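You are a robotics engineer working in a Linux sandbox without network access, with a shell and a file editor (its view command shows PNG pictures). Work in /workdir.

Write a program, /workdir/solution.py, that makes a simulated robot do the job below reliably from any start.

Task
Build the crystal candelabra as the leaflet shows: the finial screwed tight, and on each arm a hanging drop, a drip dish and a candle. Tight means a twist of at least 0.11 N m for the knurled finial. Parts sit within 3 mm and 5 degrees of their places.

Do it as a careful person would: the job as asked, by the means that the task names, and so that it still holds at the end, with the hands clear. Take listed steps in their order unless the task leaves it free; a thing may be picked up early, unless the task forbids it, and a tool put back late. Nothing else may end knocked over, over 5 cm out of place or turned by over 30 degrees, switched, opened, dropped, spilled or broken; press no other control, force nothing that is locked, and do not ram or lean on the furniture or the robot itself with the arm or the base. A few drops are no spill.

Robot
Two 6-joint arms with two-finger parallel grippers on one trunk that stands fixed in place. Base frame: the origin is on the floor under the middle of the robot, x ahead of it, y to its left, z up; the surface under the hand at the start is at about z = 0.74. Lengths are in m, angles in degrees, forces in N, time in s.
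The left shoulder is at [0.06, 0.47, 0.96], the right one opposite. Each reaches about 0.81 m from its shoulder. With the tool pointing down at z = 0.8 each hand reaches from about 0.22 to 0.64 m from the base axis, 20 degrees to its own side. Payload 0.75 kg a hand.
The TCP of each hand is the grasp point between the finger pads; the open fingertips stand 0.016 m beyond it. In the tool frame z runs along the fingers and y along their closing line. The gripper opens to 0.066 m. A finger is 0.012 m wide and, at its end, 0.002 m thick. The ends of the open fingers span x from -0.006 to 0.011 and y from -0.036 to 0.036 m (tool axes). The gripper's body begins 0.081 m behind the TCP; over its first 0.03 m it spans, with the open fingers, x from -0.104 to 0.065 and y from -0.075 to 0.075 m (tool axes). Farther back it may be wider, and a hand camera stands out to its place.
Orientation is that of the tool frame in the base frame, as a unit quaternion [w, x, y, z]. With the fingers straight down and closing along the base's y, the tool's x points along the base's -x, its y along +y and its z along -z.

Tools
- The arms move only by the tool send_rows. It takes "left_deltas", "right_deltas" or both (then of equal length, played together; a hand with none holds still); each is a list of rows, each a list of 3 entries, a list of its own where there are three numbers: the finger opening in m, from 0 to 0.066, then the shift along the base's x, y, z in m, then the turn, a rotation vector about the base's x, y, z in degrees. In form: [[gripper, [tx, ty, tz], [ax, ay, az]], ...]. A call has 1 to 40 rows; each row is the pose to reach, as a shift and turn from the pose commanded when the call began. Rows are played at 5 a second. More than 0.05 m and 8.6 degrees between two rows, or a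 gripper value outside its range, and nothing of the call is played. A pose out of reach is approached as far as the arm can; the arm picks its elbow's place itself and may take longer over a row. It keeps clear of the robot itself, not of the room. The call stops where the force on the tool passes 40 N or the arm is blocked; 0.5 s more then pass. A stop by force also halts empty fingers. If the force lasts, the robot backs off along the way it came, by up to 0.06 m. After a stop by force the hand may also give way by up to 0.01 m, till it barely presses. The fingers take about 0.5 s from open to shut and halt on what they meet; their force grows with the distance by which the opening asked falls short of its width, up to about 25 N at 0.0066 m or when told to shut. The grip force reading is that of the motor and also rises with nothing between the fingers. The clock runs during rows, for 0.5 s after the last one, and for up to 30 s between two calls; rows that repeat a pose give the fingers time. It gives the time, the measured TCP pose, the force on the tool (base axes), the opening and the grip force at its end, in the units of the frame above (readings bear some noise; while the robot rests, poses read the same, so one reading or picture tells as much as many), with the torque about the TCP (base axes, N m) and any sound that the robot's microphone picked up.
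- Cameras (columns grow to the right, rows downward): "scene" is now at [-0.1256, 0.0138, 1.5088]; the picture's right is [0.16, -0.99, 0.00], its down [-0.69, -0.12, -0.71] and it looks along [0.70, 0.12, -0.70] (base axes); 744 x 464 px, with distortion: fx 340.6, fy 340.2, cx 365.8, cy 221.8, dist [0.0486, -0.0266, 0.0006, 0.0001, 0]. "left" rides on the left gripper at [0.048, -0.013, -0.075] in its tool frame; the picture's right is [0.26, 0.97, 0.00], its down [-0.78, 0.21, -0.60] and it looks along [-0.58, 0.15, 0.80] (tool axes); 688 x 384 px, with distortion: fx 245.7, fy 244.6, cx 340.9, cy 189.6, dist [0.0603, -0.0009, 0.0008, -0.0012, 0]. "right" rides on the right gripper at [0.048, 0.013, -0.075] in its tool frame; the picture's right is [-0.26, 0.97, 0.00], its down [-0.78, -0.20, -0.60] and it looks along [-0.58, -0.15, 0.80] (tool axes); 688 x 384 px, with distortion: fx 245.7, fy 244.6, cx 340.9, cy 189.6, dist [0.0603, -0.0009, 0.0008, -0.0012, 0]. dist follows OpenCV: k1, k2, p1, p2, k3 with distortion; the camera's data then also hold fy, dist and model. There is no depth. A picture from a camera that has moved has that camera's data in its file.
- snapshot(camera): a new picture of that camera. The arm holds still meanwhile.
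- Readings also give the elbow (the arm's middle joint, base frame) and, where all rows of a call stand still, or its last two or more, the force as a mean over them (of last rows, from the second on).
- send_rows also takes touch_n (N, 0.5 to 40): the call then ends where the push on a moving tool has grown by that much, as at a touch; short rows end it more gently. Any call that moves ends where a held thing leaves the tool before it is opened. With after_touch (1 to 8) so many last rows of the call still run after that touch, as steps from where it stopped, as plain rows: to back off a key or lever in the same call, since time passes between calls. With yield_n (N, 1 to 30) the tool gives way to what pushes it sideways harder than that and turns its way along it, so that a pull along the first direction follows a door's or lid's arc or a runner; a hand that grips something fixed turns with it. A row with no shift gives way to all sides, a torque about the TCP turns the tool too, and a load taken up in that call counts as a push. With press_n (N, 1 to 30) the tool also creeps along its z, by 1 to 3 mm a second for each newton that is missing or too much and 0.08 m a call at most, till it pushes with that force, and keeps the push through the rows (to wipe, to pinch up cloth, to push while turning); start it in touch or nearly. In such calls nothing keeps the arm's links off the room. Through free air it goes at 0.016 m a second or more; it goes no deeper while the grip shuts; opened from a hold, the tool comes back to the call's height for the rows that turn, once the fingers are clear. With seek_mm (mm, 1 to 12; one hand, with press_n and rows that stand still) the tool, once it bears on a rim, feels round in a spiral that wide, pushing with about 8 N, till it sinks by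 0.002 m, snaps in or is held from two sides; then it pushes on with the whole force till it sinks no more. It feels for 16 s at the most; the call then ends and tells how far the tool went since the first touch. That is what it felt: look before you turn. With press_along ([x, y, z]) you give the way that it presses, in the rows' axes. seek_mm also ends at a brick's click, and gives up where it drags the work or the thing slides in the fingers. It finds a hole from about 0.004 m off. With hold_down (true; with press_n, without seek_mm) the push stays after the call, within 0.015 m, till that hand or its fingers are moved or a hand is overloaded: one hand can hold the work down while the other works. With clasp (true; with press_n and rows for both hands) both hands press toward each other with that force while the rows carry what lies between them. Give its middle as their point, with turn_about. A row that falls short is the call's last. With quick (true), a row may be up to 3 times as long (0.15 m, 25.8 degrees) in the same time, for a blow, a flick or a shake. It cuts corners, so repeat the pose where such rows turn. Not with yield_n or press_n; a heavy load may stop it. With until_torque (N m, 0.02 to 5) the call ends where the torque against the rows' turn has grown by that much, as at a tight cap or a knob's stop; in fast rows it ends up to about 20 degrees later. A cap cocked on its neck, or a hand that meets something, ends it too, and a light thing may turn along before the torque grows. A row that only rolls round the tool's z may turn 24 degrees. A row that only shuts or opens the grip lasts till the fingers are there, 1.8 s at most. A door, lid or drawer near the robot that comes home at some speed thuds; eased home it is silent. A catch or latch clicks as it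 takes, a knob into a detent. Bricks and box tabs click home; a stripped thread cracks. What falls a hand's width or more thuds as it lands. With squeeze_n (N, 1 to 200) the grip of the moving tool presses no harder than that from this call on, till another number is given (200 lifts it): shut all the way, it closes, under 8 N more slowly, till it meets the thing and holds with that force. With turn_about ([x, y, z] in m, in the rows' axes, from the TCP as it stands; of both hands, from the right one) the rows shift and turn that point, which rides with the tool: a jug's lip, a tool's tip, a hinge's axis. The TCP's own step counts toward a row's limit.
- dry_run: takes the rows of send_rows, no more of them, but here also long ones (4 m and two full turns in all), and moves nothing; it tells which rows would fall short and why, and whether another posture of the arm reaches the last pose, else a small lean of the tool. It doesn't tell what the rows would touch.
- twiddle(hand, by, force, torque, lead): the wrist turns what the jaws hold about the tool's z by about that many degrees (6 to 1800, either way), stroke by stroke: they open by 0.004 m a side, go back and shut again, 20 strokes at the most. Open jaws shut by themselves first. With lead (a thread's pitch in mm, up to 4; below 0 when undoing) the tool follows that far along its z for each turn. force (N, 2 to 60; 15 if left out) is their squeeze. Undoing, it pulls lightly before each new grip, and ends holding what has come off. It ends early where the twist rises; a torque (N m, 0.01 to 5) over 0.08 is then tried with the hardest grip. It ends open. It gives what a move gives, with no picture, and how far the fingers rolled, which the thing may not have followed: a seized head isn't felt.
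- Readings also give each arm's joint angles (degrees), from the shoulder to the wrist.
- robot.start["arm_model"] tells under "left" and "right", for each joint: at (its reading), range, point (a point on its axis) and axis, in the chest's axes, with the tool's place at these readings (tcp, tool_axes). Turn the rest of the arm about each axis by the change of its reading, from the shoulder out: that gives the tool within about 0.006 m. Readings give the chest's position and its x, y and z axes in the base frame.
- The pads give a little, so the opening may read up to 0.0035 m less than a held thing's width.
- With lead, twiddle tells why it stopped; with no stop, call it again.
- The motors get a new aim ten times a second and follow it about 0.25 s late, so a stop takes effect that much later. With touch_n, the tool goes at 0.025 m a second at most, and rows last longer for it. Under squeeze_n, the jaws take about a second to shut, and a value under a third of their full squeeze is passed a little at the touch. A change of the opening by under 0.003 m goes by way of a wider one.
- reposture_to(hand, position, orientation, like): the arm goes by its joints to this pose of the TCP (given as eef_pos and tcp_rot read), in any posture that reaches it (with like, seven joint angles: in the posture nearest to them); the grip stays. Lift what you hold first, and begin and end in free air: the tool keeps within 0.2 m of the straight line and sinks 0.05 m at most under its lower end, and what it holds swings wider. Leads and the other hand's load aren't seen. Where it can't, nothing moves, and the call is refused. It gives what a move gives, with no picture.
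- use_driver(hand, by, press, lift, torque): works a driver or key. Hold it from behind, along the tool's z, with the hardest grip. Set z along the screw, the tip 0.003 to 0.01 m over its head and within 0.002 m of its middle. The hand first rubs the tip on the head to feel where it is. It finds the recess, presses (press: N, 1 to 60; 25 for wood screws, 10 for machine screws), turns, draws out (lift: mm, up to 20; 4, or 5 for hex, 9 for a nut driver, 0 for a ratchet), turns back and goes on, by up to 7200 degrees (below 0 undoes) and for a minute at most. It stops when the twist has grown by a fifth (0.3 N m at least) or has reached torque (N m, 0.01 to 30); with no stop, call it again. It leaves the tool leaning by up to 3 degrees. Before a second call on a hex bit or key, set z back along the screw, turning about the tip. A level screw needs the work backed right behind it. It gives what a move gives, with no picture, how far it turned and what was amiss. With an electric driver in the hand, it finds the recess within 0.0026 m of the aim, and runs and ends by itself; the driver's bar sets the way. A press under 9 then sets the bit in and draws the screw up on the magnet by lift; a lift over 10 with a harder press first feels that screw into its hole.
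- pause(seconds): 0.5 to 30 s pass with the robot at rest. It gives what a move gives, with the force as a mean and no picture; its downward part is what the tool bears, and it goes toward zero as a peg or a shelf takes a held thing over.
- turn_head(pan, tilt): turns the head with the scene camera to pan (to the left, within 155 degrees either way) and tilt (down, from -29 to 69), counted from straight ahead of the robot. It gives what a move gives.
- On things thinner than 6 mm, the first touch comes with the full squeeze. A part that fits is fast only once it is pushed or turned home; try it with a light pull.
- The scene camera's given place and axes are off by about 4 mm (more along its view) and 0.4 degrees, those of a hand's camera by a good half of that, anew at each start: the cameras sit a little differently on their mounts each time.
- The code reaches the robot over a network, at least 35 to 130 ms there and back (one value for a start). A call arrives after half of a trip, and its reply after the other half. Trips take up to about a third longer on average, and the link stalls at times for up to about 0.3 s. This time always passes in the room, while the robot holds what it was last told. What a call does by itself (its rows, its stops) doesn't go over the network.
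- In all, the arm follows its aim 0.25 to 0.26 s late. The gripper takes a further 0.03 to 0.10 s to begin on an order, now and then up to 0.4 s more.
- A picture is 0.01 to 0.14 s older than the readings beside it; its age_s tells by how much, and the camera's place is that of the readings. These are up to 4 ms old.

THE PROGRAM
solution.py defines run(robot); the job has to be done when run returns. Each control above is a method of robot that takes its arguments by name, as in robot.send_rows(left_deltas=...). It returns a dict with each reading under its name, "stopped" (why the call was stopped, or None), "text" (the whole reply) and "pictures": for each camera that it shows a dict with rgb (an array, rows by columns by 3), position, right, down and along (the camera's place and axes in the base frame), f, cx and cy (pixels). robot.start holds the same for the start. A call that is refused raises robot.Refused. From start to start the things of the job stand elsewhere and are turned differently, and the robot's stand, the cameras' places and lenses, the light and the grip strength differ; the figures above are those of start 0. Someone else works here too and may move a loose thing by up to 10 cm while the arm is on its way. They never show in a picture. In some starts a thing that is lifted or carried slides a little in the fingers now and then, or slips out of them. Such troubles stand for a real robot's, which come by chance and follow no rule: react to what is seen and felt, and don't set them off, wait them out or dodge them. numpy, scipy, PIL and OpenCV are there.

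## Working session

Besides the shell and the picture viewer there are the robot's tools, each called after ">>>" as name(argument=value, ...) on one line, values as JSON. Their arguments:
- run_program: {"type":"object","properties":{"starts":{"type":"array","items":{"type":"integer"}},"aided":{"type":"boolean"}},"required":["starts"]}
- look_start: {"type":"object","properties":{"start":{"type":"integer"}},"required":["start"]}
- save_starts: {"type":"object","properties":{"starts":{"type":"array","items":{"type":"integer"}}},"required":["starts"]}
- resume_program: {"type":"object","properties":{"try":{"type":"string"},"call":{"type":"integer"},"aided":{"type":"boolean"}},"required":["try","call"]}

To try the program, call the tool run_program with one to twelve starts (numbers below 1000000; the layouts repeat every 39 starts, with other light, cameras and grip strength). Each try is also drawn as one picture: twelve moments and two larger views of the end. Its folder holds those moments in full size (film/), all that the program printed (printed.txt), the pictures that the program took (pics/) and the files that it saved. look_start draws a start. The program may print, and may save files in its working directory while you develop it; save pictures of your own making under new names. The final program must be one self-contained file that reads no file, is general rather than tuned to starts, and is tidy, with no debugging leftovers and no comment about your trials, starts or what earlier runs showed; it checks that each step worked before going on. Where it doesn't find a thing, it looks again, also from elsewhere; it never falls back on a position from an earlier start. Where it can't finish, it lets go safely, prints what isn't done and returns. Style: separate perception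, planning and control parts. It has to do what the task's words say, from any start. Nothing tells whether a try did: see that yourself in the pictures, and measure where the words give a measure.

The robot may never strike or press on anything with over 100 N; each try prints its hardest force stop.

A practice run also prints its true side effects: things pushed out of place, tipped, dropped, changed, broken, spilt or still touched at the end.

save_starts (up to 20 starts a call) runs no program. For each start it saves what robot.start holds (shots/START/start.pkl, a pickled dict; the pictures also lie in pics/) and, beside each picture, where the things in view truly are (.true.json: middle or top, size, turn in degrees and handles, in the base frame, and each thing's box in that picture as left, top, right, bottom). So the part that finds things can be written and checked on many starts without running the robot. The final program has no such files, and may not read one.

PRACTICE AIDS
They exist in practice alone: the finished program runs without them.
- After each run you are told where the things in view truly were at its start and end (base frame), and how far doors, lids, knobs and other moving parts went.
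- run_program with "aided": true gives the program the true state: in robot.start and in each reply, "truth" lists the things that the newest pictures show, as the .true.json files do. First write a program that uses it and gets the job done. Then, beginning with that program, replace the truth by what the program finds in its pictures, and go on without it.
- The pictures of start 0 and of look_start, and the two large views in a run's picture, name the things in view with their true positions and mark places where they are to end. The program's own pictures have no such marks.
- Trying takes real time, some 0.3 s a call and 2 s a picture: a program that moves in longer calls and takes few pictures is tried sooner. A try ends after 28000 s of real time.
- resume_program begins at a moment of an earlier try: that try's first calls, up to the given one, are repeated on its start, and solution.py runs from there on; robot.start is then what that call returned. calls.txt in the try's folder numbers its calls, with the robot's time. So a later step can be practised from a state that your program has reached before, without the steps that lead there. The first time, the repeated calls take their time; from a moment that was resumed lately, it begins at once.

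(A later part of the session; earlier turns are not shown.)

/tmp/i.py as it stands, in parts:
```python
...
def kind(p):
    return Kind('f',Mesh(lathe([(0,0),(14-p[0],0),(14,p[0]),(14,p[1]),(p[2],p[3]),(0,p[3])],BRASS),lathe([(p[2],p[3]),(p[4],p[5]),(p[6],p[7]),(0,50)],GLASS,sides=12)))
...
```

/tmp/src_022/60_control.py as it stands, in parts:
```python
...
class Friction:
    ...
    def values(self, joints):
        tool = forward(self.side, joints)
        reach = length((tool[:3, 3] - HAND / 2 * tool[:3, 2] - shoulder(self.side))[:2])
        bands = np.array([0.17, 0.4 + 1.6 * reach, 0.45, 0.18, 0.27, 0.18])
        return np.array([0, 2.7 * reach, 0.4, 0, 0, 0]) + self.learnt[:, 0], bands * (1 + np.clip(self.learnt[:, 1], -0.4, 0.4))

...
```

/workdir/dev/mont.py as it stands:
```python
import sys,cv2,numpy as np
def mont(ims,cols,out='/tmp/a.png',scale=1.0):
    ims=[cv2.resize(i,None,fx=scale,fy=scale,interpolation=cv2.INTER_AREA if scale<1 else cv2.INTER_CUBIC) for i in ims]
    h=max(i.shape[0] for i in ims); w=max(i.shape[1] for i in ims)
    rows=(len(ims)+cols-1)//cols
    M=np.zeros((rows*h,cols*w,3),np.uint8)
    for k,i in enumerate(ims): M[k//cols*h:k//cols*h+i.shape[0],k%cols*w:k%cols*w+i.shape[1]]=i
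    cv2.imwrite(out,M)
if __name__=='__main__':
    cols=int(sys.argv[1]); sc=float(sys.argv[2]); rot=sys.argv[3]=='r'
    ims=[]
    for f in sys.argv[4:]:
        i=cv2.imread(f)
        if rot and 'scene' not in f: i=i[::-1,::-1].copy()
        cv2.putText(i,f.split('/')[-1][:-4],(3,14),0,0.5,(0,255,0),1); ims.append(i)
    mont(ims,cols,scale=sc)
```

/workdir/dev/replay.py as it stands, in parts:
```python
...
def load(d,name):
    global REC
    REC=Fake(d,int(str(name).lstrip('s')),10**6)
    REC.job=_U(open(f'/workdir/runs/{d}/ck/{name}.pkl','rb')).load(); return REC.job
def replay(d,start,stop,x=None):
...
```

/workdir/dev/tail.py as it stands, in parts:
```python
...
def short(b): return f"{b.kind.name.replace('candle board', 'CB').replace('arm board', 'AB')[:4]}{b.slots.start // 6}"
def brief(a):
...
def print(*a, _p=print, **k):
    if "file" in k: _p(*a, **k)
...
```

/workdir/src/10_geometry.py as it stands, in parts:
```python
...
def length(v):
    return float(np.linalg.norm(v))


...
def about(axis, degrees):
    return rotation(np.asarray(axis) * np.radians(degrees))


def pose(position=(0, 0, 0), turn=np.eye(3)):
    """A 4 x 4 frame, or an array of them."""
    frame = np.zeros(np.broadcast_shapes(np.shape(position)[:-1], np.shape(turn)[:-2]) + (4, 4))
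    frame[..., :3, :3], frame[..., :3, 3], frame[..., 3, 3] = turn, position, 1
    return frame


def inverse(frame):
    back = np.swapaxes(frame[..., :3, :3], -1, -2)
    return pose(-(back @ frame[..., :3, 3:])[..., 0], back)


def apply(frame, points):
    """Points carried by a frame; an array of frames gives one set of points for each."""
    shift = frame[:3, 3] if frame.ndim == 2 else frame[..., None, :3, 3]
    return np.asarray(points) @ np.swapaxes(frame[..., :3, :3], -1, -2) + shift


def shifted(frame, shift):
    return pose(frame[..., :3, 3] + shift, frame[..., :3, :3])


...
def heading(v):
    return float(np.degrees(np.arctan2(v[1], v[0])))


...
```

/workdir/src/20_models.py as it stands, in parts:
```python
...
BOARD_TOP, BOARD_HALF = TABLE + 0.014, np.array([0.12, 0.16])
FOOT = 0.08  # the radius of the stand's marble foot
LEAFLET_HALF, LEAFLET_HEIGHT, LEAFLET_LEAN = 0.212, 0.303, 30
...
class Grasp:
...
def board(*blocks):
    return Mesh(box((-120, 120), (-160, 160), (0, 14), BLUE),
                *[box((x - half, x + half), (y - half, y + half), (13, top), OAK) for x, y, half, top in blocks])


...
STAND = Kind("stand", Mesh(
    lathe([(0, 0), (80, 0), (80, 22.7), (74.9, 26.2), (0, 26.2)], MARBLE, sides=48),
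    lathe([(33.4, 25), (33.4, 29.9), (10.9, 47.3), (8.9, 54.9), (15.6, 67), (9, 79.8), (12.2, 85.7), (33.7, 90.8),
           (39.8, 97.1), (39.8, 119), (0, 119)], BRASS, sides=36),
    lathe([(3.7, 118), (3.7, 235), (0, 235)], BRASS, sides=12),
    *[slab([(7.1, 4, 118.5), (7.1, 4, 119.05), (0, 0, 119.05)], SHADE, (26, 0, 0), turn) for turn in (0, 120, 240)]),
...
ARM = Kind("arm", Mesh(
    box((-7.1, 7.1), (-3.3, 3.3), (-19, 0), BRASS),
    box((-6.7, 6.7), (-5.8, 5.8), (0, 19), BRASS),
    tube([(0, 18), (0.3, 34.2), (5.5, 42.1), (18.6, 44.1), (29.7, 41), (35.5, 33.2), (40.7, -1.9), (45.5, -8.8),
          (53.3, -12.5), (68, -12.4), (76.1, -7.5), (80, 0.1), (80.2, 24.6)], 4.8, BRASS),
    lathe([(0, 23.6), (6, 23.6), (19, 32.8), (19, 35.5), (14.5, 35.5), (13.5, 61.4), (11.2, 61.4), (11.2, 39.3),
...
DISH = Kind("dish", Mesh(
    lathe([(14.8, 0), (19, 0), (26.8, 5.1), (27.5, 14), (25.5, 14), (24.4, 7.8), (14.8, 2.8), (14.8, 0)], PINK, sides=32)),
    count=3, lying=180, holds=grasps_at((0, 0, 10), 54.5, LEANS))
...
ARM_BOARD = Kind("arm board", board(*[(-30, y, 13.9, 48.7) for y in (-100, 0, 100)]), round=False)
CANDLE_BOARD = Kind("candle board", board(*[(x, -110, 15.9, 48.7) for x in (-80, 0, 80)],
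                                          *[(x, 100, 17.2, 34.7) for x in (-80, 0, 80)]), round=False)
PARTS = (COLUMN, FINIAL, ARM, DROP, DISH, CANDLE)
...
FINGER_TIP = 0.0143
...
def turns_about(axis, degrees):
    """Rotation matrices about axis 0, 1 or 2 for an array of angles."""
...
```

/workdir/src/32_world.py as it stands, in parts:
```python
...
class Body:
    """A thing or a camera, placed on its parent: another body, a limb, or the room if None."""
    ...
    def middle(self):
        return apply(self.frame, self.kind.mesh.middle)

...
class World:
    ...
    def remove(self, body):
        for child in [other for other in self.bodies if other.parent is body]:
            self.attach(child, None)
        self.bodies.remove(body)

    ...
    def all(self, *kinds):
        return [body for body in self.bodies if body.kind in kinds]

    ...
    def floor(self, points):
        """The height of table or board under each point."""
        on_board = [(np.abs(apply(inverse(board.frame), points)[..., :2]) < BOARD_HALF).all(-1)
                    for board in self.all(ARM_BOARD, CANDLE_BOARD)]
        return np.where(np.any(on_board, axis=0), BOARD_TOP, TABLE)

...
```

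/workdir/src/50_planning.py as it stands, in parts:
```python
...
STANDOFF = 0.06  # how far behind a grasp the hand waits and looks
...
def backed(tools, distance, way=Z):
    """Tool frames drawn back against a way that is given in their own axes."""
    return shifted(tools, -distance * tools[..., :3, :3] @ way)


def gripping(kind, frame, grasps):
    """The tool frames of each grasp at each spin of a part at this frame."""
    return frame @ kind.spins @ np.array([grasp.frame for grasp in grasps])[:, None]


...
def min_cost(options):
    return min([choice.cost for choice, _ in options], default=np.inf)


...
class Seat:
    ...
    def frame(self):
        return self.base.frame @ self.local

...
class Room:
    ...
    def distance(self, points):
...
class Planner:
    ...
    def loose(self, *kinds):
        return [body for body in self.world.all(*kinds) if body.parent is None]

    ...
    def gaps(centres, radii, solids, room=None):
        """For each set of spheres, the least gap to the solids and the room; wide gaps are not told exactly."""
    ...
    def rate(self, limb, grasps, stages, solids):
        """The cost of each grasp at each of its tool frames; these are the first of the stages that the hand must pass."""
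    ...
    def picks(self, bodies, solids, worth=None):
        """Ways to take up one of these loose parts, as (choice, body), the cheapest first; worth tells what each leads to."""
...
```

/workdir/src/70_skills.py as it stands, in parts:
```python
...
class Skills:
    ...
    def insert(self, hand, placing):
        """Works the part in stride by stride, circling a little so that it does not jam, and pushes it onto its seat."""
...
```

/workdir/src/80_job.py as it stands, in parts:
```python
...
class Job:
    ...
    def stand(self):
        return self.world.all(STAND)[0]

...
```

```bash
cd /workdir; sed -n 60,380p src/20_models.py
```

```text
            return (self.distance(apply(grasp.frame, spheres[:, :3] - back * Z)) - spheres[:, 3]).min()
        return [grasp for grasp in self.holds if gap(grasp, grasp.width, 0) > -0.0025
                and min(gap(grasp, grasp.opening, back) for back in (0, 0.012, 0.025, 0.04)) > 0.002]

    @cached_property
    def costs(self):
        return np.array([grasp.cost for grasp in self.grasps])

    @property
    def spins(self):
        """The turns that leave the part looking the same."""
        return pose(turn=turns_about(2, np.arange(0, 360 if self.round else 1, 15)))

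    @cached_property
    def holding_hands(self):
        """The middles of the gripper's spheres in each grasp."""
        return np.array([apply(grasp.frame, working_hand(grasp.width)[:, :3]) for grasp in self.grasps])

    @cache
    def partners(self, index):
        """Which grasps leave room for the other hand to take the part over with this one."""
        grasp = self.grasps[index]
        spheres = working_hand(grasp.width)
        return np.any([sphere_gaps(self.holding_hands, spheres[:, 3], centres, spheres[:, 3]) > HAND_GAP + 0.001
                       for centres in apply(self.spins[::2] @ grasp.frame, spheres[:, :3])], axis=0)

    @cached_property
    def core(self):
        """Points just inside the part, where it has its main colour."""
        points, materials, normals = self.surface
        points = (points - 0.0015 * normals)[materials == self.material]
        points = points[np.unique(np.floor(points / 0.008), axis=0, return_index=True)[1]]
        return points[::1 + len(points) // 90]

    @cached_property
    def resting_turns(self):
        """Ways in which the part may lie about."""
        if not self.round:
            return Rotation.random(2500, random_state=0).as_matrix()
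        tilts = turns_about(0, np.array([0, 15, 30, 180] if self.lying == 180 else [0, self.lying, 180]))
        headings = turns_about(2, np.arange(0, 360, 20))
        return (headings[:, None, None] @ tilts[:, None] @ headings[::3]).reshape(-1, 3, 3)

    @cached_property
    def steady_turns(self):
        """Ways to set the part down, and what speaks against each."""
        headings = turns_about(2, np.arange(0, 360, 20))
        if not self.round:
            sides = (headings[:, None] @ turns_about(0, np.array([-90, 90]))).reshape(-1, 3, 3)
            return sides, np.zeros(len(sides))
        upright = headings if self.mesh.vertices[self.mesh.vertices[:, 2] < MM, 0].max() > 0.01 else headings[:0]
        fallen = (headings[:, None] @ about(X, self.lying) @ headings[::2]).reshape(-1, 3, 3)
        return np.r_[upright, fallen], np.r_[np.zeros(len(upright)), np.full(len(fallen), 4)]

    @property
    def wobble(self):
        """How much a search may turn the part about the room's axes, in radians."""
        return [0.15] * 3 if not self.round or self.lying == 180 else [0, 0, 0.25]

    @cached_property
    def surface(self):
        """Points strewn densely over the surface, with the material and the normal at each."""
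        corners = self.mesh.vertices[self.mesh.faces]
        area = np.linalg.norm(np.cross(corners[:, 1] - corners[:, 0], corners[:, 2] - corners[:, 0]), axis=1) / 2
        random = np.random.default_rng(0)
        faces = random.choice(len(area), int(2.5 * area.sum() / self.cell ** 2), p=area / area.sum())
        points = np.einsum("nk,nki->ni", random.dirichlet(np.ones(3), len(faces)), corners[faces])
        return points, self.mesh.material[faces], self.mesh.normals[faces]

    @property
    def cell(self):
        return 0.0015 if self.mesh.radius < 0.1 else 0.003

    @cached_property
    def shell(self):
        """A few surface points that stand for the part where it moves."""
        points = self.surface[0]
        return points[np.unique(np.floor(points / 0.011), axis=0, return_index=True)[1]]

    @cached_property
    def distances(self):
        points = self.surface[0]
        corner = points.min(0) - 0.012
        cells = tuple(np.rint((points - corner) / self.cell).astype(int).T)
        nearest = np.full(np.rint((points.max(0) + 0.012 - corner) / self.cell).astype(int) + 1, -1, np.int32)
        nearest[cells] = np.arange(len(points))
        hits = nearest[tuple(ndimage.distance_transform_edt(nearest < 0, return_distances=False, return_indices=True))]
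        centres = np.moveaxis(np.indices(nearest.shape, np.float32), 0, -1) * self.cell + corner.astype(np.float32)
        gap = np.linalg.norm(centres - points.astype(np.float32)[hits], axis=-1)
        return corner, np.where(ndimage.binary_fill_holes(nearest >= 0) & (nearest < 0), -gap, gap)

    def distance(self, points):
        """The distance from the part to points in its frame; an underestimate far away."""
        corner, grid = self.distances
        place = (points - corner) / self.cell
        inside = np.clip(place, 0, np.array(grid.shape) - 1)
        near = grid[tuple(np.moveaxis(np.rint(inside).astype(int), -1, 0))]
        beyond = np.linalg.norm(place - inside, axis=-1) * self.cell
        return np.where(beyond > 0, np.hypot(near, beyond), near)


def fork():
    outline = [(81, -10), (138.2, -10), (138.2, -2.7), (121.7, -2.7), (121.7, 2.7), (138.2, 2.7), (138.2, 10), (81, 10)]
    vertices, faces, _ = skin([[(x, y, z) for x, y in outline] for z in (17.4, 20.3)], BRASS)
    lid = np.array([(0, 1, 2), (0, 2, 3), (0, 3, 4), (0, 4, 7), (4, 5, 6), (4, 6, 7)])
    return vertices, np.r_[faces, lid[:, ::-1], lid + 8], BRASS


def board(*blocks):
    return Mesh(box((-120, 120), (-160, 160), (0, 14), BLUE),
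                *[box((x - half, x + half), (y - half, y + half), (13, top), OAK) for x, y, half, top in blocks])


LEANS = range(0, 181, 15)
SIDEWAYS = range(30, 151, 15)
ALL_ROUND = range(0, 360, 30)

STAND = Kind("stand", Mesh(
    lathe([(0, 0), (80, 0), (80, 22.7), (74.9, 26.2), (0, 26.2)], MARBLE, sides=48),
    lathe([(33.4, 25), (33.4, 29.9), (10.9, 47.3), (8.9, 54.9), (15.6, 67), (9, 79.8), (12.2, 85.7), (33.7, 90.8),
           (39.8, 97.1), (39.8, 119), (0, 119)], BRASS, sides=36),
    lathe([(3.7, 118), (3.7, 235), (0, 235)], BRASS, sides=12),
    *[slab([(7.1, 4, 118.5), (7.1, 4, 119.05), (0, 0, 119.05)], SHADE, (26, 0, 0), turn) for turn in (0, 120, 240)]),
    round=False, leeway=0.0055,
    holds=grasps_at((0, 0, 55), 27, range(55, 81, 5), turns=range(0, 360, 15), pad=PAD - 0.004 * Z)
    + grasps_at((0, 0, 67), 31, range(55, 81, 5), turns=range(0, 360, 15), pad=PAD - 0.004 * Z))
COLUMN = Kind("column", Mesh(
    lathe([(4.6, 0), (12.8, 0), (13.8, 5.1), (9, 14.8), (9.2, 31.5), (16.5, 57.6), (16.5, 71.1), (9.4, 92), (11.9, 105),
           (4.6, 105), (4.6, 0)], PINK)), weight=1.4,
    holds=grasps_at((0, 0, 64), 33, LEANS) + grasps_at((0, 0, 23), 18, range(60, 121, 15), 1.0))
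SCREWING = grasps_at((0, 0, 9.5), 27.5, [0], pad=0.007 * Z)[0]  # along the axis, so that the wrist's roll turns the finial
FINIAL = Kind("finial", Mesh(
    lathe([(0, 0), (12, 0), (14, 2.2), (14, 15.8), (7.8, 19.7), (0, 19.7)], BRASS),
    lathe([(7.8, 19.7), (11.5, 25.5), (14, 32.2), (10.5, 39.5), (0, 50)], GLASS, sides=12)), weight=1.4,
    holds=[SCREWING] + grasps_at((0, 0, 9.5), 27.5, LEANS[1:], 0.4) + grasps_at((0, 0, 32), 27, SIDEWAYS, 3.0))
ARM = Kind("arm", Mesh(
    box((-7.1, 7.1), (-3.3, 3.3), (-19, 0), BRASS),
    box((-6.7, 6.7), (-5.8, 5.8), (0, 19), BRASS),
    tube([(0, 18), (0.3, 34.2), (5.5, 42.1), (18.6, 44.1), (29.7, 41), (35.5, 33.2), (40.7, -1.9), (45.5, -8.8),
          (53.3, -12.5), (68, -12.4), (76.1, -7.5), (80, 0.1), (80.2, 24.6)], 4.8, BRASS),
    lathe([(0, 23.6), (6, 23.6), (19, 32.8), (19, 35.5), (14.5, 35.5), (13.5, 61.4), (11.2, 61.4), (11.2, 39.3),
           (0, 39.3)], BRASS, (80.2, 0, 0)),
    fork()), round=False, count=3, weight=1.6,
    holds=grasps_at((80.2, 0, 48), 28, range(0, 136, 15), 0.3, turns=(90, 270))
    + grasps_at((80.2, 0, 48), 28, range(0, 136, 15), 0.3, turns=(60, 120, 240, 300), handicap=1.6)
    + grasps_at((80.2, 0, 48), 28, range(0, 136, 15), 0.5, turns=(0, 30, 150, 180, 210, 330), handicap=5)
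    + grasps_at((37, 0, 24), 9.6, range(0, 136, 15), 1.0, axis=(-0.15, 0, 1), turns=ALL_ROUND, handicap=5)
    + grasps_at((14, 0, 44), 9.6, range(0, 91, 15), 1.0, turns=(0, 180), handicap=6)
    + grasps_at((0, 0, 12), 11.6, range(0, 136, 15), 0.6, turns=(0, 90, 180, 270), handicap=1))
DROP = Kind("drop", Mesh(
    lathe([(0, 65.1), (2.1, 65.1), (7.4, 66.9), (7.4, 78), (5.6, 80), (0, 80)], BRASS, sides=16),
    lathe([(1.4, 51), (1.4, 66)], BRASS, sides=10),
    lathe([(0, 0), (9, 14), (8, 42.5), (1.5, 51.5), (0, 51.5)], GLASS, sides=12)), count=3,
    holds=grasps_at((0, 0, 73), 14.8, range(0, 136, 15), pad=PAD + 0.002 * Z)
    + grasps_at((0, 0, 24), 17.5, range(60, 181, 15), 1.0))
DISH = Kind("dish", Mesh(
    lathe([(14.8, 0), (19, 0), (26.8, 5.1), (27.5, 14), (25.5, 14), (24.4, 7.8), (14.8, 2.8), (14.8, 0)], PINK, sides=32)),
    count=3, lying=180, holds=grasps_at((0, 0, 10), 54.5, LEANS))
CANDLE = Kind("candle", Mesh(lathe([(0, 0), (10.8, 0), (9.2, 112.9), (3, 121.9), (0, 121.9)], CREAM)), count=3,
              holds=grasps_at((0, 0, 95), 19, range(0, 121, 15), 0.3) + grasps_at((0, 0, 60), 20, SIDEWAYS)
              + grasps_at((0, 0, 25), 21, range(60, 181, 15), 0.5))
ARM_BOARD = Kind("arm board", board(*[(-30, y, 13.9, 48.7) for y in (-100, 0, 100)]), round=False)
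CANDLE_BOARD = Kind("candle board", board(*[(x, -110, 15.9, 48.7) for x in (-80, 0, 80)],
                                          *[(x, 100, 17.2, 34.7) for x in (-80, 0, 80)]), round=False)

PARTS = (COLUMN, FINIAL, ARM, DROP, DISH, CANDLE)
HOLDERS = {ARM: [pose((-0.03, y, 0.0487), about(Y, 3)) for y in (-0.1, 0, 0.1)],
           DROP: [pose((x, -0.11, 0.014)) for x in (-0.08, 0, 0.08)],
           CANDLE: [pose((x, 0.1, 0.014)) for x in (-0.08, 0, 0.08)]}

# Where the parts belong: column, finial and arms in the stand's frame, the others in their arm's.
SOCKETS = [pose(turn=about(Z, turn)) @ pose((0.026, 0, 0.1174)) for turn in (0, 120, 240)]
SEATS = {COLUMN: pose((0, 0, 0.119)), FINIAL: pose((0, 0, 0.2316)), DROP: pose((0.1242, 0, -0.045)),
         DISH: pose((0.0802, 0, 0.0355)), CANDLE: pose((0.0802, 0, 0.0388))}
DROOP = pose(turn=about(Y, 2.2))  # how an arm comes to rest in its socket
# Offsets from the seat: where the part first meets its counterpart, and where its straight way in ends.
WAYS_IN = {kind: np.array(way) * MM for kind, way in {
    COLUMN: [(0, 0, 116), (0, 0, 0)], FINIAL: [(0, 0, 3.4), (0, 0, 0)], ARM: [(0, 0, 19.8), (0, 0, 0)],
    DROP: [(15.4, 0, 6.3), (0, 0, 6.3)], DISH: [(0, 0, 25.9), (0, 0, 0)], CANDLE: [(0, 0, 22.6), (0, 0, 0)]}.items()}
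WAITING = 0.012  # how far before its counterpart a part is held for a last look
THREAD, PITCH = 0.0076, 0.00125  # how far the finial goes down its thread from there, in all and per turn
TIPS = {kind: np.zeros(3) for kind in PARTS} | {ARM: -0.019 * Z, DROP: 0.058 * Z}  # what meets the counterpart first


def finished(stand):
    """The kinds and frames of all parts of the finished candelabra, with its stand at this frame."""
    arms = stand @ np.array(SOCKETS)
    return ([(STAND, stand), (COLUMN, stand @ SEATS[COLUMN]), (FINIAL, stand @ SEATS[FINIAL])] + [(ARM, arm) for arm in arms]
            + [(kind, arm @ SEATS[kind]) for kind in (DROP, DISH, CANDLE) for arm in arms])


def way_in(kind):
    first, last = WAYS_IN[kind]
    return unit(last - first)


def short_of(kind, distance):
    """The offset from the seat at which a part is that far from meeting its counterpart."""
    return WAYS_IN[kind][0] - distance * way_in(kind)


# ======================================================================================================================
# Model of the robot
# ======================================================================================================================

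SIDES = ("left", "right")
JOINT_LOW = np.array([-120, -100, 17, -170, 22, -170])
JOINT_HIGH = np.array([120, 66, 160, 170, 115, 170])
UPPER_ARM, FOREARM, HAND = np.array([0.06, 0, 0.3]), 0.3, 0.2
STRETCHED = 17  # the elbow reads about 11 degrees when the arm is straight
FINGER_TIP = 0.0143
PLATFORM_EDGE, PLATFORM_TOP = 0.18, 0.845  # the plate that carries the arms
STIFFNESS = np.array([155, 320, 230, 80, 50, 15])  # of the joints, in N m per radian
PAD_STIFFNESS = 11  # of a gripped part against twisting, in N m per radian
HAND_GAP = 0.005  # the least room between two hands that hold the same part


def shoulder(side):
    return np.array([0.06, 0.47 if side == "left" else -0.47, 0.96])


def handedness(side):
    return -1 if side == "left" else 1


def turns_about(axis, degrees):
    """Rotation matrices about axis 0, 1 or 2 for an array of angles."""
    c, s = np.cos(np.radians(degrees)), np.sin(np.radians(degrees))
    i, j = (axis + 1) % 3, (axis + 2) % 3
    matrix = np.zeros(np.shape(degrees) + (3, 3))
    matrix[..., axis, axis] = 1
    matrix[..., i, i], matrix[..., i, j], matrix[..., j, i], matrix[..., j, j] = c, -s, s, c
    return matrix


def linkage(side, joints):
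    """The tool frames and the elbows for an array of six joint angles each."""
    q = np.moveaxis(np.asarray(joints, float), -1, 0)
    sign = handedness(side)
    upper = turns_about(2, sign * q[0]) @ turns_about(1, q[1])
    lower = upper @ turns_about(1, q[2] - 90)
    tool = lower @ turns_about(0, sign * q[3]) @ turns_about(1, q[4]) @ turns_about(0, sign * q[5]) @ turns_about(1, 90)
    elbow = shoulder(side) + upper @ UPPER_ARM
    return pose(elbow + FOREARM * lower[..., 0] + HAND * tool[..., 2], tool), elbow


def forward(side, joints):
    return linkage(side, joints)[0]


def joints_for(side, tools):
    """The joint angles for an array of tool frames, and by how many degrees they keep within their limits."""
    wrist = tools[..., :3, 3] - HAND * tools[..., :3, 2] - shoulder(side)
    upper, crook = length(UPPER_ARM), np.degrees(np.arctan2(UPPER_ARM[0], UPPER_ARM[2]))
    reach = np.linalg.norm(wrist, axis=-1)
    arc = lambda cosine: np.degrees(np.arccos(np.clip(cosine, -1, 1)))
    swing = np.degrees(np.arctan2(wrist[..., 1], wrist[..., 0]))
    lift = arc(wrist[..., 2] / reach) - arc((upper ** 2 + reach ** 2 - FOREARM ** 2) / (2 * upper * reach)) - crook
    bend = 180 + crook - arc((upper ** 2 + FOREARM ** 2 - reach ** 2) / (2 * upper * FOREARM))
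    rest = np.swapaxes(turns_about(2, swing) @ turns_about(1, lift + bend - 90), -1, -2) @ tools[..., :3, :3]
    twist = np.degrees(np.arctan2(rest[..., 1, 2], -rest[..., 2, 2]))
    roll = np.degrees(np.arctan2(rest[..., 0, 1], -rest[..., 0, 0]))
    sign = handedness(side)
    joints = np.stack([sign * swing, lift, bend, sign * twist, arc(rest[..., 0, 2]), sign * roll], -1)
    return joints, joint_room(joints)


def joint_room(joints):
    return np.minimum(joints - JOINT_LOW, JOINT_HIGH - joints).min(-1)


def levers(side, joints, point):
    """How a point of the tool moves for a radian of each joint: 6 x 3."""
    points = apply(forward(side, joints + np.r_[np.zeros((1, 6)), 0.01 * np.eye(6)]), point[None])[:, 0]
    return (points[1:] - points[0]) / np.radians(0.01)


def strain(side, joints, point, force):
    """By how many degrees the joints must be led on for a point of the tool to push with this force."""
    return np.degrees(levers(side, joints, point) @ force / STIFFNESS)


def lead(side, joints, directions, weight):
    """By how many degrees the joints must be led on against the weight of hand and load, and against their friction
    as they move in these directions."""
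    arm = levers(side, joints, -HAND / 2 * Z)[:, 2]
    sag = [0, 0.2, -0.1, 0, 0, 0] + arm * [0, 3.26, 0.94, 4.9, 2.28, 0]
    friction = [0.14, 0.25, 0.37, 0.13, 0.19, 0.15] + np.abs(arm) * [0, 1.8, 0, 1.14, 0, 0]
    return sag + directions * friction + strain(side, joints, PAD, weight * Z)


def finger_section(z):
    """The least and greatest x and y of a finger at the tool's z; y counts outward from the jaw's opening."""
    back = np.minimum((FINGER_TIP - z) / 0.07, 1)
    return tuple(MM * (tip + back * (root - tip)) for tip, root in ((-1, -25), (9, 23), (0, 6.5), (2, 31)))


def finger_spheres():
    spheres = []
    for z in np.array([13.5, 9, 3, -4, -12, -21, -32, -45, -60]) * MM:
        x0, x1, y0, y1 = finger_section(z)
        radius = (y1 - y0) / 2
        spheres += [(x, y0 + radius, z, radius + 0.02 * (FINGER_TIP - z)) for x in np.linspace(x0 + radius, x1 - radius, 3)]
    return np.array(spheres)


FINGER = finger_spheres()
HOUSING = MM * np.array([(x, y, -94, 25) for x in (-11, 11) for y in (-56, -28, 0, 28, 56)]
                        + [(48, -10, -86, 20), (48, 10, -86, 20), (-48, 0, -122, 25), (-87, 0, -117, 37),
                           (0, 0, -135, 36), (0, 0, -168, 36), (0, 0, -200, 38)])


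def hand_spheres(opening):
    """Spheres (x, y, z, radius) that cover the gripper, in the tool frame; the fingers' come first."""
    finger = FINGER + [0, opening / 2, 0, 0]
    return np.r_[finger, finger * [1, -1, 1, 1], HOUSING]


def working_hand(width):
    """The gripper's spheres with the fingers both shut on a width and opened round it."""
    return np.r_[hand_spheres(min(width + SPARE, WIDE_OPEN))[:-len(HOUSING)], hand_spheres(width)]
```

```bash
cd /workdir; export OMP_NUM_THREADS=1 OPENBLAS_NUM_THREADS=1; sed -n 1,58p src/20_models.py; cat > /tmp/w1.py <<'E'
import sys; sys.path.insert(0,'/workdir/dev'); A=sys.argv[1:]; sys.argv=sys.argv[:1]
exec(open('/workdir/dev/replay.py').read().split("if __name__")[0])
job=load(A[0],A[1]); P=job.planner; W=job.world
for b in W.bodies: print(short(b), b.middle.round(3).tolist(), 'loose' if b.parent is None else '', file=sys.stdout)
sys.stdout.write(f"leaflet {P.room.leaflet[:3,3].round(3).tolist()} {P.room.leaflet[:3,0].round(2).tolist()}\n")
body=[b for b in W.bodies if short(b)==A[2]][0]
for name,solids in [('all',P.solids()),('none',[])]+[('no '+short(b),P.solids(skip=[b])) for b in W.bodies if b is not body and length(b.middle-body.middle)<0.3]:
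    o=P.picks([body],solids); print(name,len(o),brief(o[0][0]) if o else '',file=sys.stdout)
E
python /tmp/w1.py 023_start51 s555 dish27; python /tmp/w1.py 023_start3 s545 drop25 | grep -v "\] $"
```

```text
# ======================================================================================================================
# Models of the parts
# ======================================================================================================================

TABLE = 0.74
BOARD_TOP, BOARD_HALF = TABLE + 0.014, np.array([0.12, 0.16])
FOOT = 0.08  # the radius of the stand's marble foot
LEAFLET_HALF, LEAFLET_HEIGHT, LEAFLET_LEAN = 0.212, 0.303, 30
BRASS, PINK, BLUE, OAK, CREAM, MARBLE, GLASS, SHADE = range(8)
PAD = np.array([0.0035, 0, 0.008])  # where a gripped spot lies in the tool frame
WIDE_OPEN = 0.066
SPARE = 0.018  # by how much the fingers open beyond the width of a part


@dataclass
class Grasp:
    frame: np.ndarray  # the tool in the part's frame
    width: float
    cost: float = 0.0
    axis: np.ndarray = None  # the way in which the gripped stretch runs, in the part's frame
    handicap: float = 0.0  # a further cost for putting the part in, where it may twist in the fingers
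    spare: float = SPARE

    @property
    def opening(self):
        return min(self.width + self.spare, WIDE_OPEN)


def grasps_at(spot, width, leans, cost=0.0, axis=Z, turns=(0,), pad=PAD, handicap=0.0):
    """Grasps across a stretch of a part; a lean of 0 comes down its axis and a turn of 0 closes along y."""
    found = []
    for lean, turn, roll in itertools.product(leans, turns, (0, 180)):
        tool = aligning(Z, axis) @ about(Z, turn) @ about(Y, 180 - lean) @ about(Z, roll)
        found.append(Grasp(pose(np.array(spot) * MM - tool @ pad, tool), width * MM, cost, unit(axis), handicap))
    return found


@dataclass(eq=False)
class Kind:
    name: str
    mesh: Mesh
    round: bool = True
    count: int = 1
    lying: float = 90  # the tilt of a round part that has fallen over
    weight: float = 0.4  # in N
    leeway: float = 0.003  # by how much the gripped width may differ from the grasp's
    holds: list = field(default_factory=list)

    @property
    def material(self):
        return self.mesh.material[0]

    @cached_property
    def grasps(self):
        """The holds in which only the pads touch the part."""
        def gap(grasp, opening, back):
CB10 [0.446, -0.244, 0.765] loose
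AB11 [0.452, 0.375, 0.764] loose
stan12 [0.414, 0.077, 0.858] loose
arm13 [0.331, 0.118, 0.876] 
drop14 [0.421, -0.073, 0.846] 
drop15 [0.28, 0.145, 0.847] 
drop16 [0.54, 0.158, 0.848] 
cand17 [0.547, -0.166, 0.816] loose
cand18 [0.546, -0.246, 0.816] loose
cand19 [0.391, -0.326, 0.816] loose
arm20 [0.492, 0.127, 0.876] 
arm21 [0.419, -0.015, 0.877] 
colu22 [0.413, 0.077, 0.91] 
dish23 [0.419, -0.031, 0.897] 
dish25 [0.317, 0.124, 0.897] 
fini26 [0.414, 0.077, 0.988] 
dish27 [0.571, 0.027, 0.748] loose
leaflet [0.652, 0.15, 0.74] [0.86, 0.05, -0.5]
all 0 
none 4 <left c3.3 w54 h0.0 lean45 tool46 at[0.568, 0.027, 0.759]>
no CB10 0 
no stan12 0 
no arm13 0 
no drop14 0 
no drop16 0 
no cand17 0 
no cand18 0 
no arm20 3 <left c3.4 w54 h0.0 lean30 tool33 at[0.569, 0.028, 0.762] TIGHT ABOVE>
no arm21 0 
no colu22 0 
no dish23 0 
no fini26 0 
CB8 [0.426, -0.177, 0.764] loose
AB9 [0.459, 0.475, 0.765] loose
stan10 [0.455, 0.195, 0.858] loose
cand16 [0.531, -0.104, 0.815] loose
cand17 [0.526, -0.184, 0.816] loose
cand18 [0.533, -0.269, 0.815] loose
dish21 [0.554, -0.323, 0.755] loose
dish22 [0.355, 0.017, 0.747] loose
dish23 [0.438, -0.142, 0.761] loose
drop25 [0.551, 0.059, 0.749] loose
leaflet [0.668, 0.05, 0.74] [0.86, 0.05, -0.5]
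all 0 
none 3 <left c2.1 w15 h0.0 lean75 tool15 at[0.523, 0.075, 0.76]>
no CB8 0 
no stan10 0 
no arm11 0 
no arm12 0 
no drop14 0 
no cand16 0 
no cand17 0 
no arm19 5 <left c3.1 w15 h0.0 lean75 tool13 at[0.523, 0.074, 0.762] TIGHT ABOVE>
no colu20 0 
no dish22 0 
no dish23 0 
no fini24 0 
```

```bash
cd /workdir; export OMP_NUM_THREADS=1 OPENBLAS_NUM_THREADS=1; cat > dev/dead.py <<'E'
"""python dev/dead.py RUN CK KIND: map of where a lying part can be picked beside the candelabra"""
import sys; sys.path.insert(0,'/workdir/dev'); A=sys.argv[1:]; sys.argv=sys.argv[:1]
exec(open('/workdir/dev/replay.py').read().split("if __name__")[0])
job=load(A[0],A[1]); P=job.planner; W=job.world; kind=globals()[A[2]]
for b in P.loose(*PARTS): W.remove(b)
solids=P.solids(); rng=np.random.default_rng(0)
def lying(x,y):
    turn=about(Z,rng.uniform(0,360))@(np.eye(3) if kind is DISH else about(X,90))
    f=pose(np.r_[x,y,W.floor(np.array([x,y,0]))-(kind.mesh.vertices@turn[2]).min()]-turn@kind.mesh.middle*[1,1,0],turn)
    pts=apply(f,kind.shell)
    if np.ptp(W.floor(pts))>0 or P.gaps(pts[None]+0.004*Z,0,[s for s in solids])[0]<0.001 or (apply(inverse(P.room.leaflet),pts)[:,0].max()>0 and abs(apply(inverse(P.room.leaflet),pts)[:,1]).min()<LEAFLET_HALF): return None
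    return f
if __name__=='__main__':
    print('stand',job.stand.frame[:2,3].round(3).tolist(),'arms',[round(heading(b.frame[:3,0])) for b in W.all(ARM)],file=sys.stdout)
    for x in np.arange(0.68,0.22,-0.03):
        row=''
        for y in job.stand.frame[1,3]+np.arange(0.36,-0.361,-0.03):
            f=lying(x,y)
            if f is None: row+=' #'; continue
            c=min_cost(P.picks([Body(kind,f)],solids)); row+=' X' if c==np.inf else ' o' if c>5 else ' .'
        print(f'{x:.2f}',row,file=sys.stdout)
E
(time python dev/dead.py 023_start51 s555 DISH > /tmp/d1.txt) 2>&1 | grep real & python dev/dead.py 023_start3 s545 DROP > /tmp/d2.txt; wait; cat /tmp/d1.txt /tmp/d2.txt
cat > /tmp/sm.py <<'E'
import sys; sys.path.insert(0,'/workdir/dev')
from lib import *
for r in sorted(glob.glob('/workdir/runs/02[123]*')):
    r=r.split('/')[-1]; L=open(f'/workdir/runs/{r}/log.txt').read().splitlines()
    for k,l in enumerate(L):
        if 'no longer where' in l and 'stand' not in l:
            prev=[x for x in L[:k] if '> close_in' in x][-1]; nxt=[x for x in L[k:] if 'found' in x][:1]
            print(r,l.split(']')[0],prev.split()[4],prev.split('at[')[1].split(']')[0],'->',nxt[0].split('found')[1][:45] if nxt else None)
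E
python /tmp/sm.py
```

```text
real	0m55.395s
stand [0.415, 0.077] arms [153, 33, -87]
0.68  . . # # # # # # # # # # # # # # # # X X X X X X X
0.65  . . # # # # # # # # # # # # # # # # X X X X . . .
0.62  # # # # # # # . X X X X X X X X . . . # # # # # #
0.59  # # # # . # # . . . X X X X X . . . # # # # # # #
0.56  . . . . . # # . . X X X X X o . . . # # . . . . #
0.53  # . . . . # # . . X X X X X X . . . # # # . . . .
0.50  . . . . . . # . . . # X X X X X . . # # . . . . .
0.47  # . . . . . # . . . X # # X X # X . # # . . . . .
0.44  . # . . . . # # . . X X X X X X X X # # . . . . .
0.41  . . . . . . # # . . X X X X X X X . # # . . . . .
0.38  . . . . . . # # . . X X X X X # . . # # . . . . .
0.35  . . . . . . # # . . X X X X # . . . # # . . # . .
0.32  . . . # # # # # . . X # X . . . . . # # # . . . .
0.29  # # # # # # # # . . X . . . . . . . # # # # # # #
0.26  # . . . . . . . . . X . . . . . . . . . . # . # #
0.23  . . . . . . . . . . X . . . . . . . . . . . . . .
stand [0.455, 0.195] arms [79, -161, -41]
0.68  . X X . . . . . X # # # # # # # # # # # # # # # #
0.65  o . . # # # . . . . # X # # # X # X # # . # X X .
0.62  # # # # # # # . . . . . . . X X X X X X X X X . .
0.59  . . . . . # # # . . . . . X X X X X . o # # # # #
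0.56  . . . . . . # # . . . . X X X X . X . X # # . o #
0.53  . . . . . . # # o . . # X X X X X . o . # # . # #
0.50  . . . . . . # # o # X X X X X X . . . o # # . . .
0.47  . . . . . . . # X X X X X X X . o . . . # # . . .
0.44  . . . . . . # # # . X X X X X . . . . . # # . . .
0.41  . . . . . . # # . o . X X X # . . . . . # # . . .
0.38  . . . . . . # # . . # X # # o . . . . # # # . . .
0.35  . . . . . . . # # . . X . . . . . . . . # # . . #
0.32  # . . # . # # # . . o . X . o . . . . . # # # # #
0.29  # # # # # # # . . o . . . X . . . . . . # # # # .
0.26  . . . . . . . . . . . . . X . . . . . # . # # # #
0.23  . . . . . . . . . . . . . X X . . . . . . . . . .
021_start11 [404 dish22 0.458, -0.312, 0.772 ->  dish25 [0.384, -0.317, 0.762] tilt1 s0.70 c0
021_start13 [173 fini24 0.346, 0.152, 0.988 ->  fini25 [0.39, 0.118, 0.753] tilt91 s0.89 c1.
021_start3 [84 fini24 0.461, 0.209, 0.989 ->  fini25 [0.716, 0.298, 0.754] tilt89 s0.92 c1
021_start33 [500 drop25 0.37, 0.001, 0.816 ->  drop26 [0.466, 0.027, 0.748] tilt88 s0.96 c0
021_start9 [559 fini25 0.598, 0.345, 0.773 ->  fini26 [0.587, 0.313, 0.766] tilt89 s0.75 c0
023_start14 [451 dish21 0.507, -0.387, 0.761 ->  dish25 [0.456, -0.421, 0.749] tilt0 s0.78 c0
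023_start25 [100 fini24 0.361, 0.487, 0.756 ->  fini25 [0.362, 0.487, 0.766] tilt3 s0.89 c0.
023_start25 [1109 dish22 0.383, -0.477, 0.76 ->  dish28 [0.382, -0.478, 0.748] tilt1 s0.77 c0
023_start39 [87 fini24 0.303, 0.497, 0.756 ->  fini25 [0.357, 0.56, 0.766] tilt3 s0.81 c0.9
023_start51 [486 dish24 0.593, -0.041, 0.761 ->  dish27 [0.571, 0.027, 0.748] tilt1 s0.69 c0.
```

```bash
cd /workdir; export OMP_NUM_THREADS=1 OPENBLAS_NUM_THREADS=1; cat > /tmp/rk.py <<'E'
exec(open('/workdir/dev/dead.py').read().split("if __name__=='__main__'")[0])
def sweeps(self, body, solids):
    points = apply(body.frame, body.kind.shell)
    turns = (turns_about(2, np.arange(0, 360, 15))[:, None, None] @ turns_about(1, 180 - np.arange(10, 76, 13))[:, None]
             @ turns_about(2, np.arange(0, 360, 45))).reshape(-1, 3, 3)
    options = []
    for way in turns_about(2, np.arange(0, 360, 30)) @ X:
        for far in (0.035, 0.07, 0.11):
            track = points + np.linspace(0.01, far, 6)[:, None, None] * way
            if self.gaps(track + 0.004 * Z, 0, solids).min() < 0.002 or self.room.distance(track[-1] + 0.01 * Z).min() < 0: break
            tip = np.r_[(body.middle + way * ((points - body.middle) @ way).min() - 0.012 * way)[:2], points[:, 2].min() + 0.008]
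            fit = turns[turns[:, :, 2] @ way > -0.5]
            tools = pose(tip - fit @ np.array([0.004, 0, FINGER_TIP]), fit)[None]
            grasps = [Grasp(None, 0.0, spare=0.008)]
            best = []
            for limb in self.world.limbs.values():
                a = self.rate(limb, grasps, [tools, backed(tools, 0.025), backed(tools, STANDOFF)], solids + [(body.kind, body.frame)])
                ok = np.isfinite(a[0])
                if not ok.any(): continue
                t = tools[:, ok]; end = shifted(t, (far + 0.008) * way)
                b = self.rate(limb, grasps, [end, shifted(t, far / 3 * way), shifted(t, 2 * far / 3 * way), backed(end, 0.04)], solids)
                best.append((a[0, ok] + b[0]).min())
            if not np.isfinite(min(best, default=np.inf)): break
            options.append((min(best), far * way))
    return options
def solve(f,depth):
    o=sweeps(P,Body(kind,f),solids)
    o.sort(key=lambda c:-length((apply(f,kind.mesh.middle)+c[1]-job.stand.frame[:3,3])[:2]))
    for c,s in o:
        if np.isfinite(min_cost(P.picks([Body(kind,shifted(f,s))],solids))): return '1'
    if depth:
        for c,s in o[:4]:
            if solve(shifted(f,s),depth-1)=='1': return '2'
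    return 'x' if o else 'X'
for x in np.arange(0.62,0.28,-0.03):
    row=''
    for y in job.stand.frame[1,3]+np.arange(0.15,-0.211,-0.03):
        f=lying(x,y)
        if f is None or length((apply(f,kind.mesh.middle)-job.stand.frame[:3,3])[:2])<FOOT+0.01: row+=' #'; continue
        c=min_cost(P.picks([Body(kind,f)],solids)); row+=' '+solve(f,1) if c==np.inf else ' .'
    print(f'{x:.2f}',row,file=sys.stdout,flush=True)
E
(time timeout 550 python /tmp/rk.py 023_start51 s555 DISH > /tmp/d1.txt) 2>&1 | grep real & timeout 550 python /tmp/rk.py 023_start3 s545 DROP > /tmp/d2.txt; wait; cat /tmp/d1.txt; echo; cat /tmp/d2.txt
```

```text
real	1m1.020s
0.62  . x x X X X X X X . . . #
0.59  . . . X X X X X . . . # #
0.56  . . 1 X X X X . . . . # #
0.53  . . 1 X X X X x . . . # #
0.50  . . . # # # # # X . . # #
0.47  . . . # # # # # # . . # #
0.44  # . # # # # # # # X x # #
0.41  # . . # # # # # X 2 . # #
0.38  # . . # # # # # # . . # #
0.35  # . . # # # # # . . . # #
0.32  # . . x X X . . . . . # #
0.29  # . . 1 . . . . . . . # #

0.62  # . . . . . . X . X X X .
0.59  # . . . . . . . X X X X .
0.56  # . . . . . x X X . x . .
0.53  # . . . # # # X # x . . .
0.50  # . . # # # # # . . . . .
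0.47  # 1 X # # # # # # . . . .
0.44  # 1 . # # # # # X . . . .
0.41  # . 2 # # # # # # . . . .
0.38  # # . 1 # # # . . . . . .
0.35  # . . . . 1 . 2 . . . . .
0.32  # # . . 1 . 1 . . . . . .
0.29  . # . . . . 1 . . . . . .
```

```bash
cd /workdir; export OMP_NUM_THREADS=1 OPENBLAS_NUM_THREADS=1; cat > /tmp/rs.py <<'E'
exec(open('/workdir/dev/dead.py').read().split("if __name__=='__main__'")[0])
stand=job.stand; boards=W.all(ARM_BOARD,CANDLE_BOARD)
fixed=[(b.kind,b.frame) for b in boards]; moving=[(b.kind,b.frame) for b in W.bodies if b.root is stand]
shell=np.concatenate([apply(f,k.shell) for k,f in moving if k is not STAND])
shifts=np.array(list(itertools.product(np.arange(-0.15,0.121,0.03),np.arange(-0.15,0.151,0.03),[0])))
places = stand.frame[:3, 3] + shifts
tracks = stand.frame[:3, 3] + shifts[:, None] * np.linspace(0.25, 1, 7)[:, None]
beside = np.min([np.linalg.norm(np.maximum(np.abs(apply(inverse(board.frame), tracks)[..., :2]) - BOARD_HALF, 0),axis=-1).min(1) for board in boards], axis=0) - FOOT
ok=[s for s,b,p in zip(shifts,beside,places) if b>0.008 and p[0]>0.325 and P.room.distance(shell+s).min()>0.005 and length(s)>0]
good=[]
for s in sorted(ok,key=length):
    P.site=shifted(stand.frame,s)
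    tools=gripping(STAND, stand.frame, STAND.grasps)
    c=np.inf
    for limb in W.limbs.values():
        c1=P.rate(limb,STAND.grasps,[tools,backed(tools,0.03),backed(tools,STANDOFF)],fixed+moving[1:] if moving[0][0] is STAND else fixed+[m for m in moving if m[0] is not STAND])
        c2=P.rate(limb,STAND.grasps,[tools,shifted(tools,s),backed(shifted(tools,s),STANDOFF)],fixed)
        c=min(c,(c1+c2).min())
    if np.isfinite(c): good.append(s)
print(len(ok),len(good),[ (s[:2]*100).round().astype(int).tolist() for s in good],file=sys.stdout)
for x in np.arange(0.62,0.28,-0.03):
    row=''
    for y in job.stand.frame[1,3]+np.arange(0.15,-0.211,-0.03):
        f=lying(x,y)
        if f is None or length((apply(f,kind.mesh.middle)-job.stand.frame[:3,3])[:2])<FOOT+0.01: row+=' #'; continue
        if np.isfinite(min_cost(P.picks([Body(kind,f)],solids))): row+=' .'; continue
        pts=apply(f,kind.shell); r='X'; 
        for s in good:
            if np.linalg.norm(pts[:,None,:2]-(stand.frame[:2,3]+np.linspace(0.1,1,8)[:,None]*s[:2]),axis=-1).min()<FOOT+0.002: continue
            if np.isfinite(min_cost(P.picks([Body(kind,f)],fixed+[(k,shifted(g,s)) for k,g in moving]))): r=str(int(round(length(s)/0.03))); break
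        if r=='X' and not np.isfinite(min_cost(P.picks([Body(kind,f)],fixed))): r='R'
        row+=' '+r
    print(f'{x:.2f}',row,file=sys.stdout,flush=True)
E
(time timeout 550 python /tmp/rs.py 023_start51 s555 DISH > /tmp/d1.txt) 2>&1 | grep real & timeout 550 python /tmp/rs.py 023_start3 s545 DROP > /tmp/d2.txt; wait; cat /tmp/d1.txt; echo; cat /tmp/d2.txt
```

```text
real	1m23.823s
44 44 [[-3, 0], [0, -3], [0, 3], [3, 0], [-3, -3], [-3, 3], [3, -3], [3, 3], [-6, 0], [0, -6], [0, 6], [6, 0], [-6, -3], [-6, 3], [-3, -6], [-3, 6], [3, -6], [3, 6], [6, -3], [6, 3], [-6, -6], [-6, 6], [6, -6], [6, 6], [0, -9], [9, 0], [-3, -9], [3, -9], [9, -3], [9, 3], [-6, -9], [6, -9], [6, 9], [9, -6], [9, 6], [12, 0], [12, -3], [12, 3], [9, -9], [9, 9], [12, -6], [12, 6], [12, -9], [12, 9]]
0.62  . 1 1 1 2 2 4 R R . . . #
0.59  . . . 1 1 1 2 X . . . # #
0.56  . . 1 1 2 1 1 . . . . # #
0.53  . . 1 1 1 2 1 1 . . . # #
0.50  . . . # # # # # 1 . . # #
0.47  . . . # # # # # # . . # #
0.44  # . # # # # # # # 1 1 # #
0.41  # . . # # # # # X 1 . # #
0.38  # . . # # # # # # . . # #
0.35  # . . # # # # # . . . # #
0.32  # . . 1 4 X . . . . . # #
0.29  # . . 1 . . . . . . . # #

69 12 [[0, 3], [3, 0], [-3, 3], [3, -3], [3, 3], [6, 0], [6, -3], [6, 3], [-6, 6], [9, 0], [9, 3], [12, 3]]
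0.62  # . . . . . . X . R R R .
0.59  # . . . . . . . X 2 2 1 .
0.56  # . . . . . X X X . 2 . .
0.53  # . . . # # # X # 1 . . .
0.50  # . . # # # # # . . . . .
0.47  # 1 X # # # # # # . . . .
0.44  # 1 . # # # # # 1 . . . .
0.41  # . 1 # # # # # # . . . .
0.38  # # . 1 # # # . . . . . .
0.35  # . . . . 1 . 1 . . . . .
0.32  # # . . 1 . 1 . . . . . .
0.29  . # . . . . 1 . . . . . .
```

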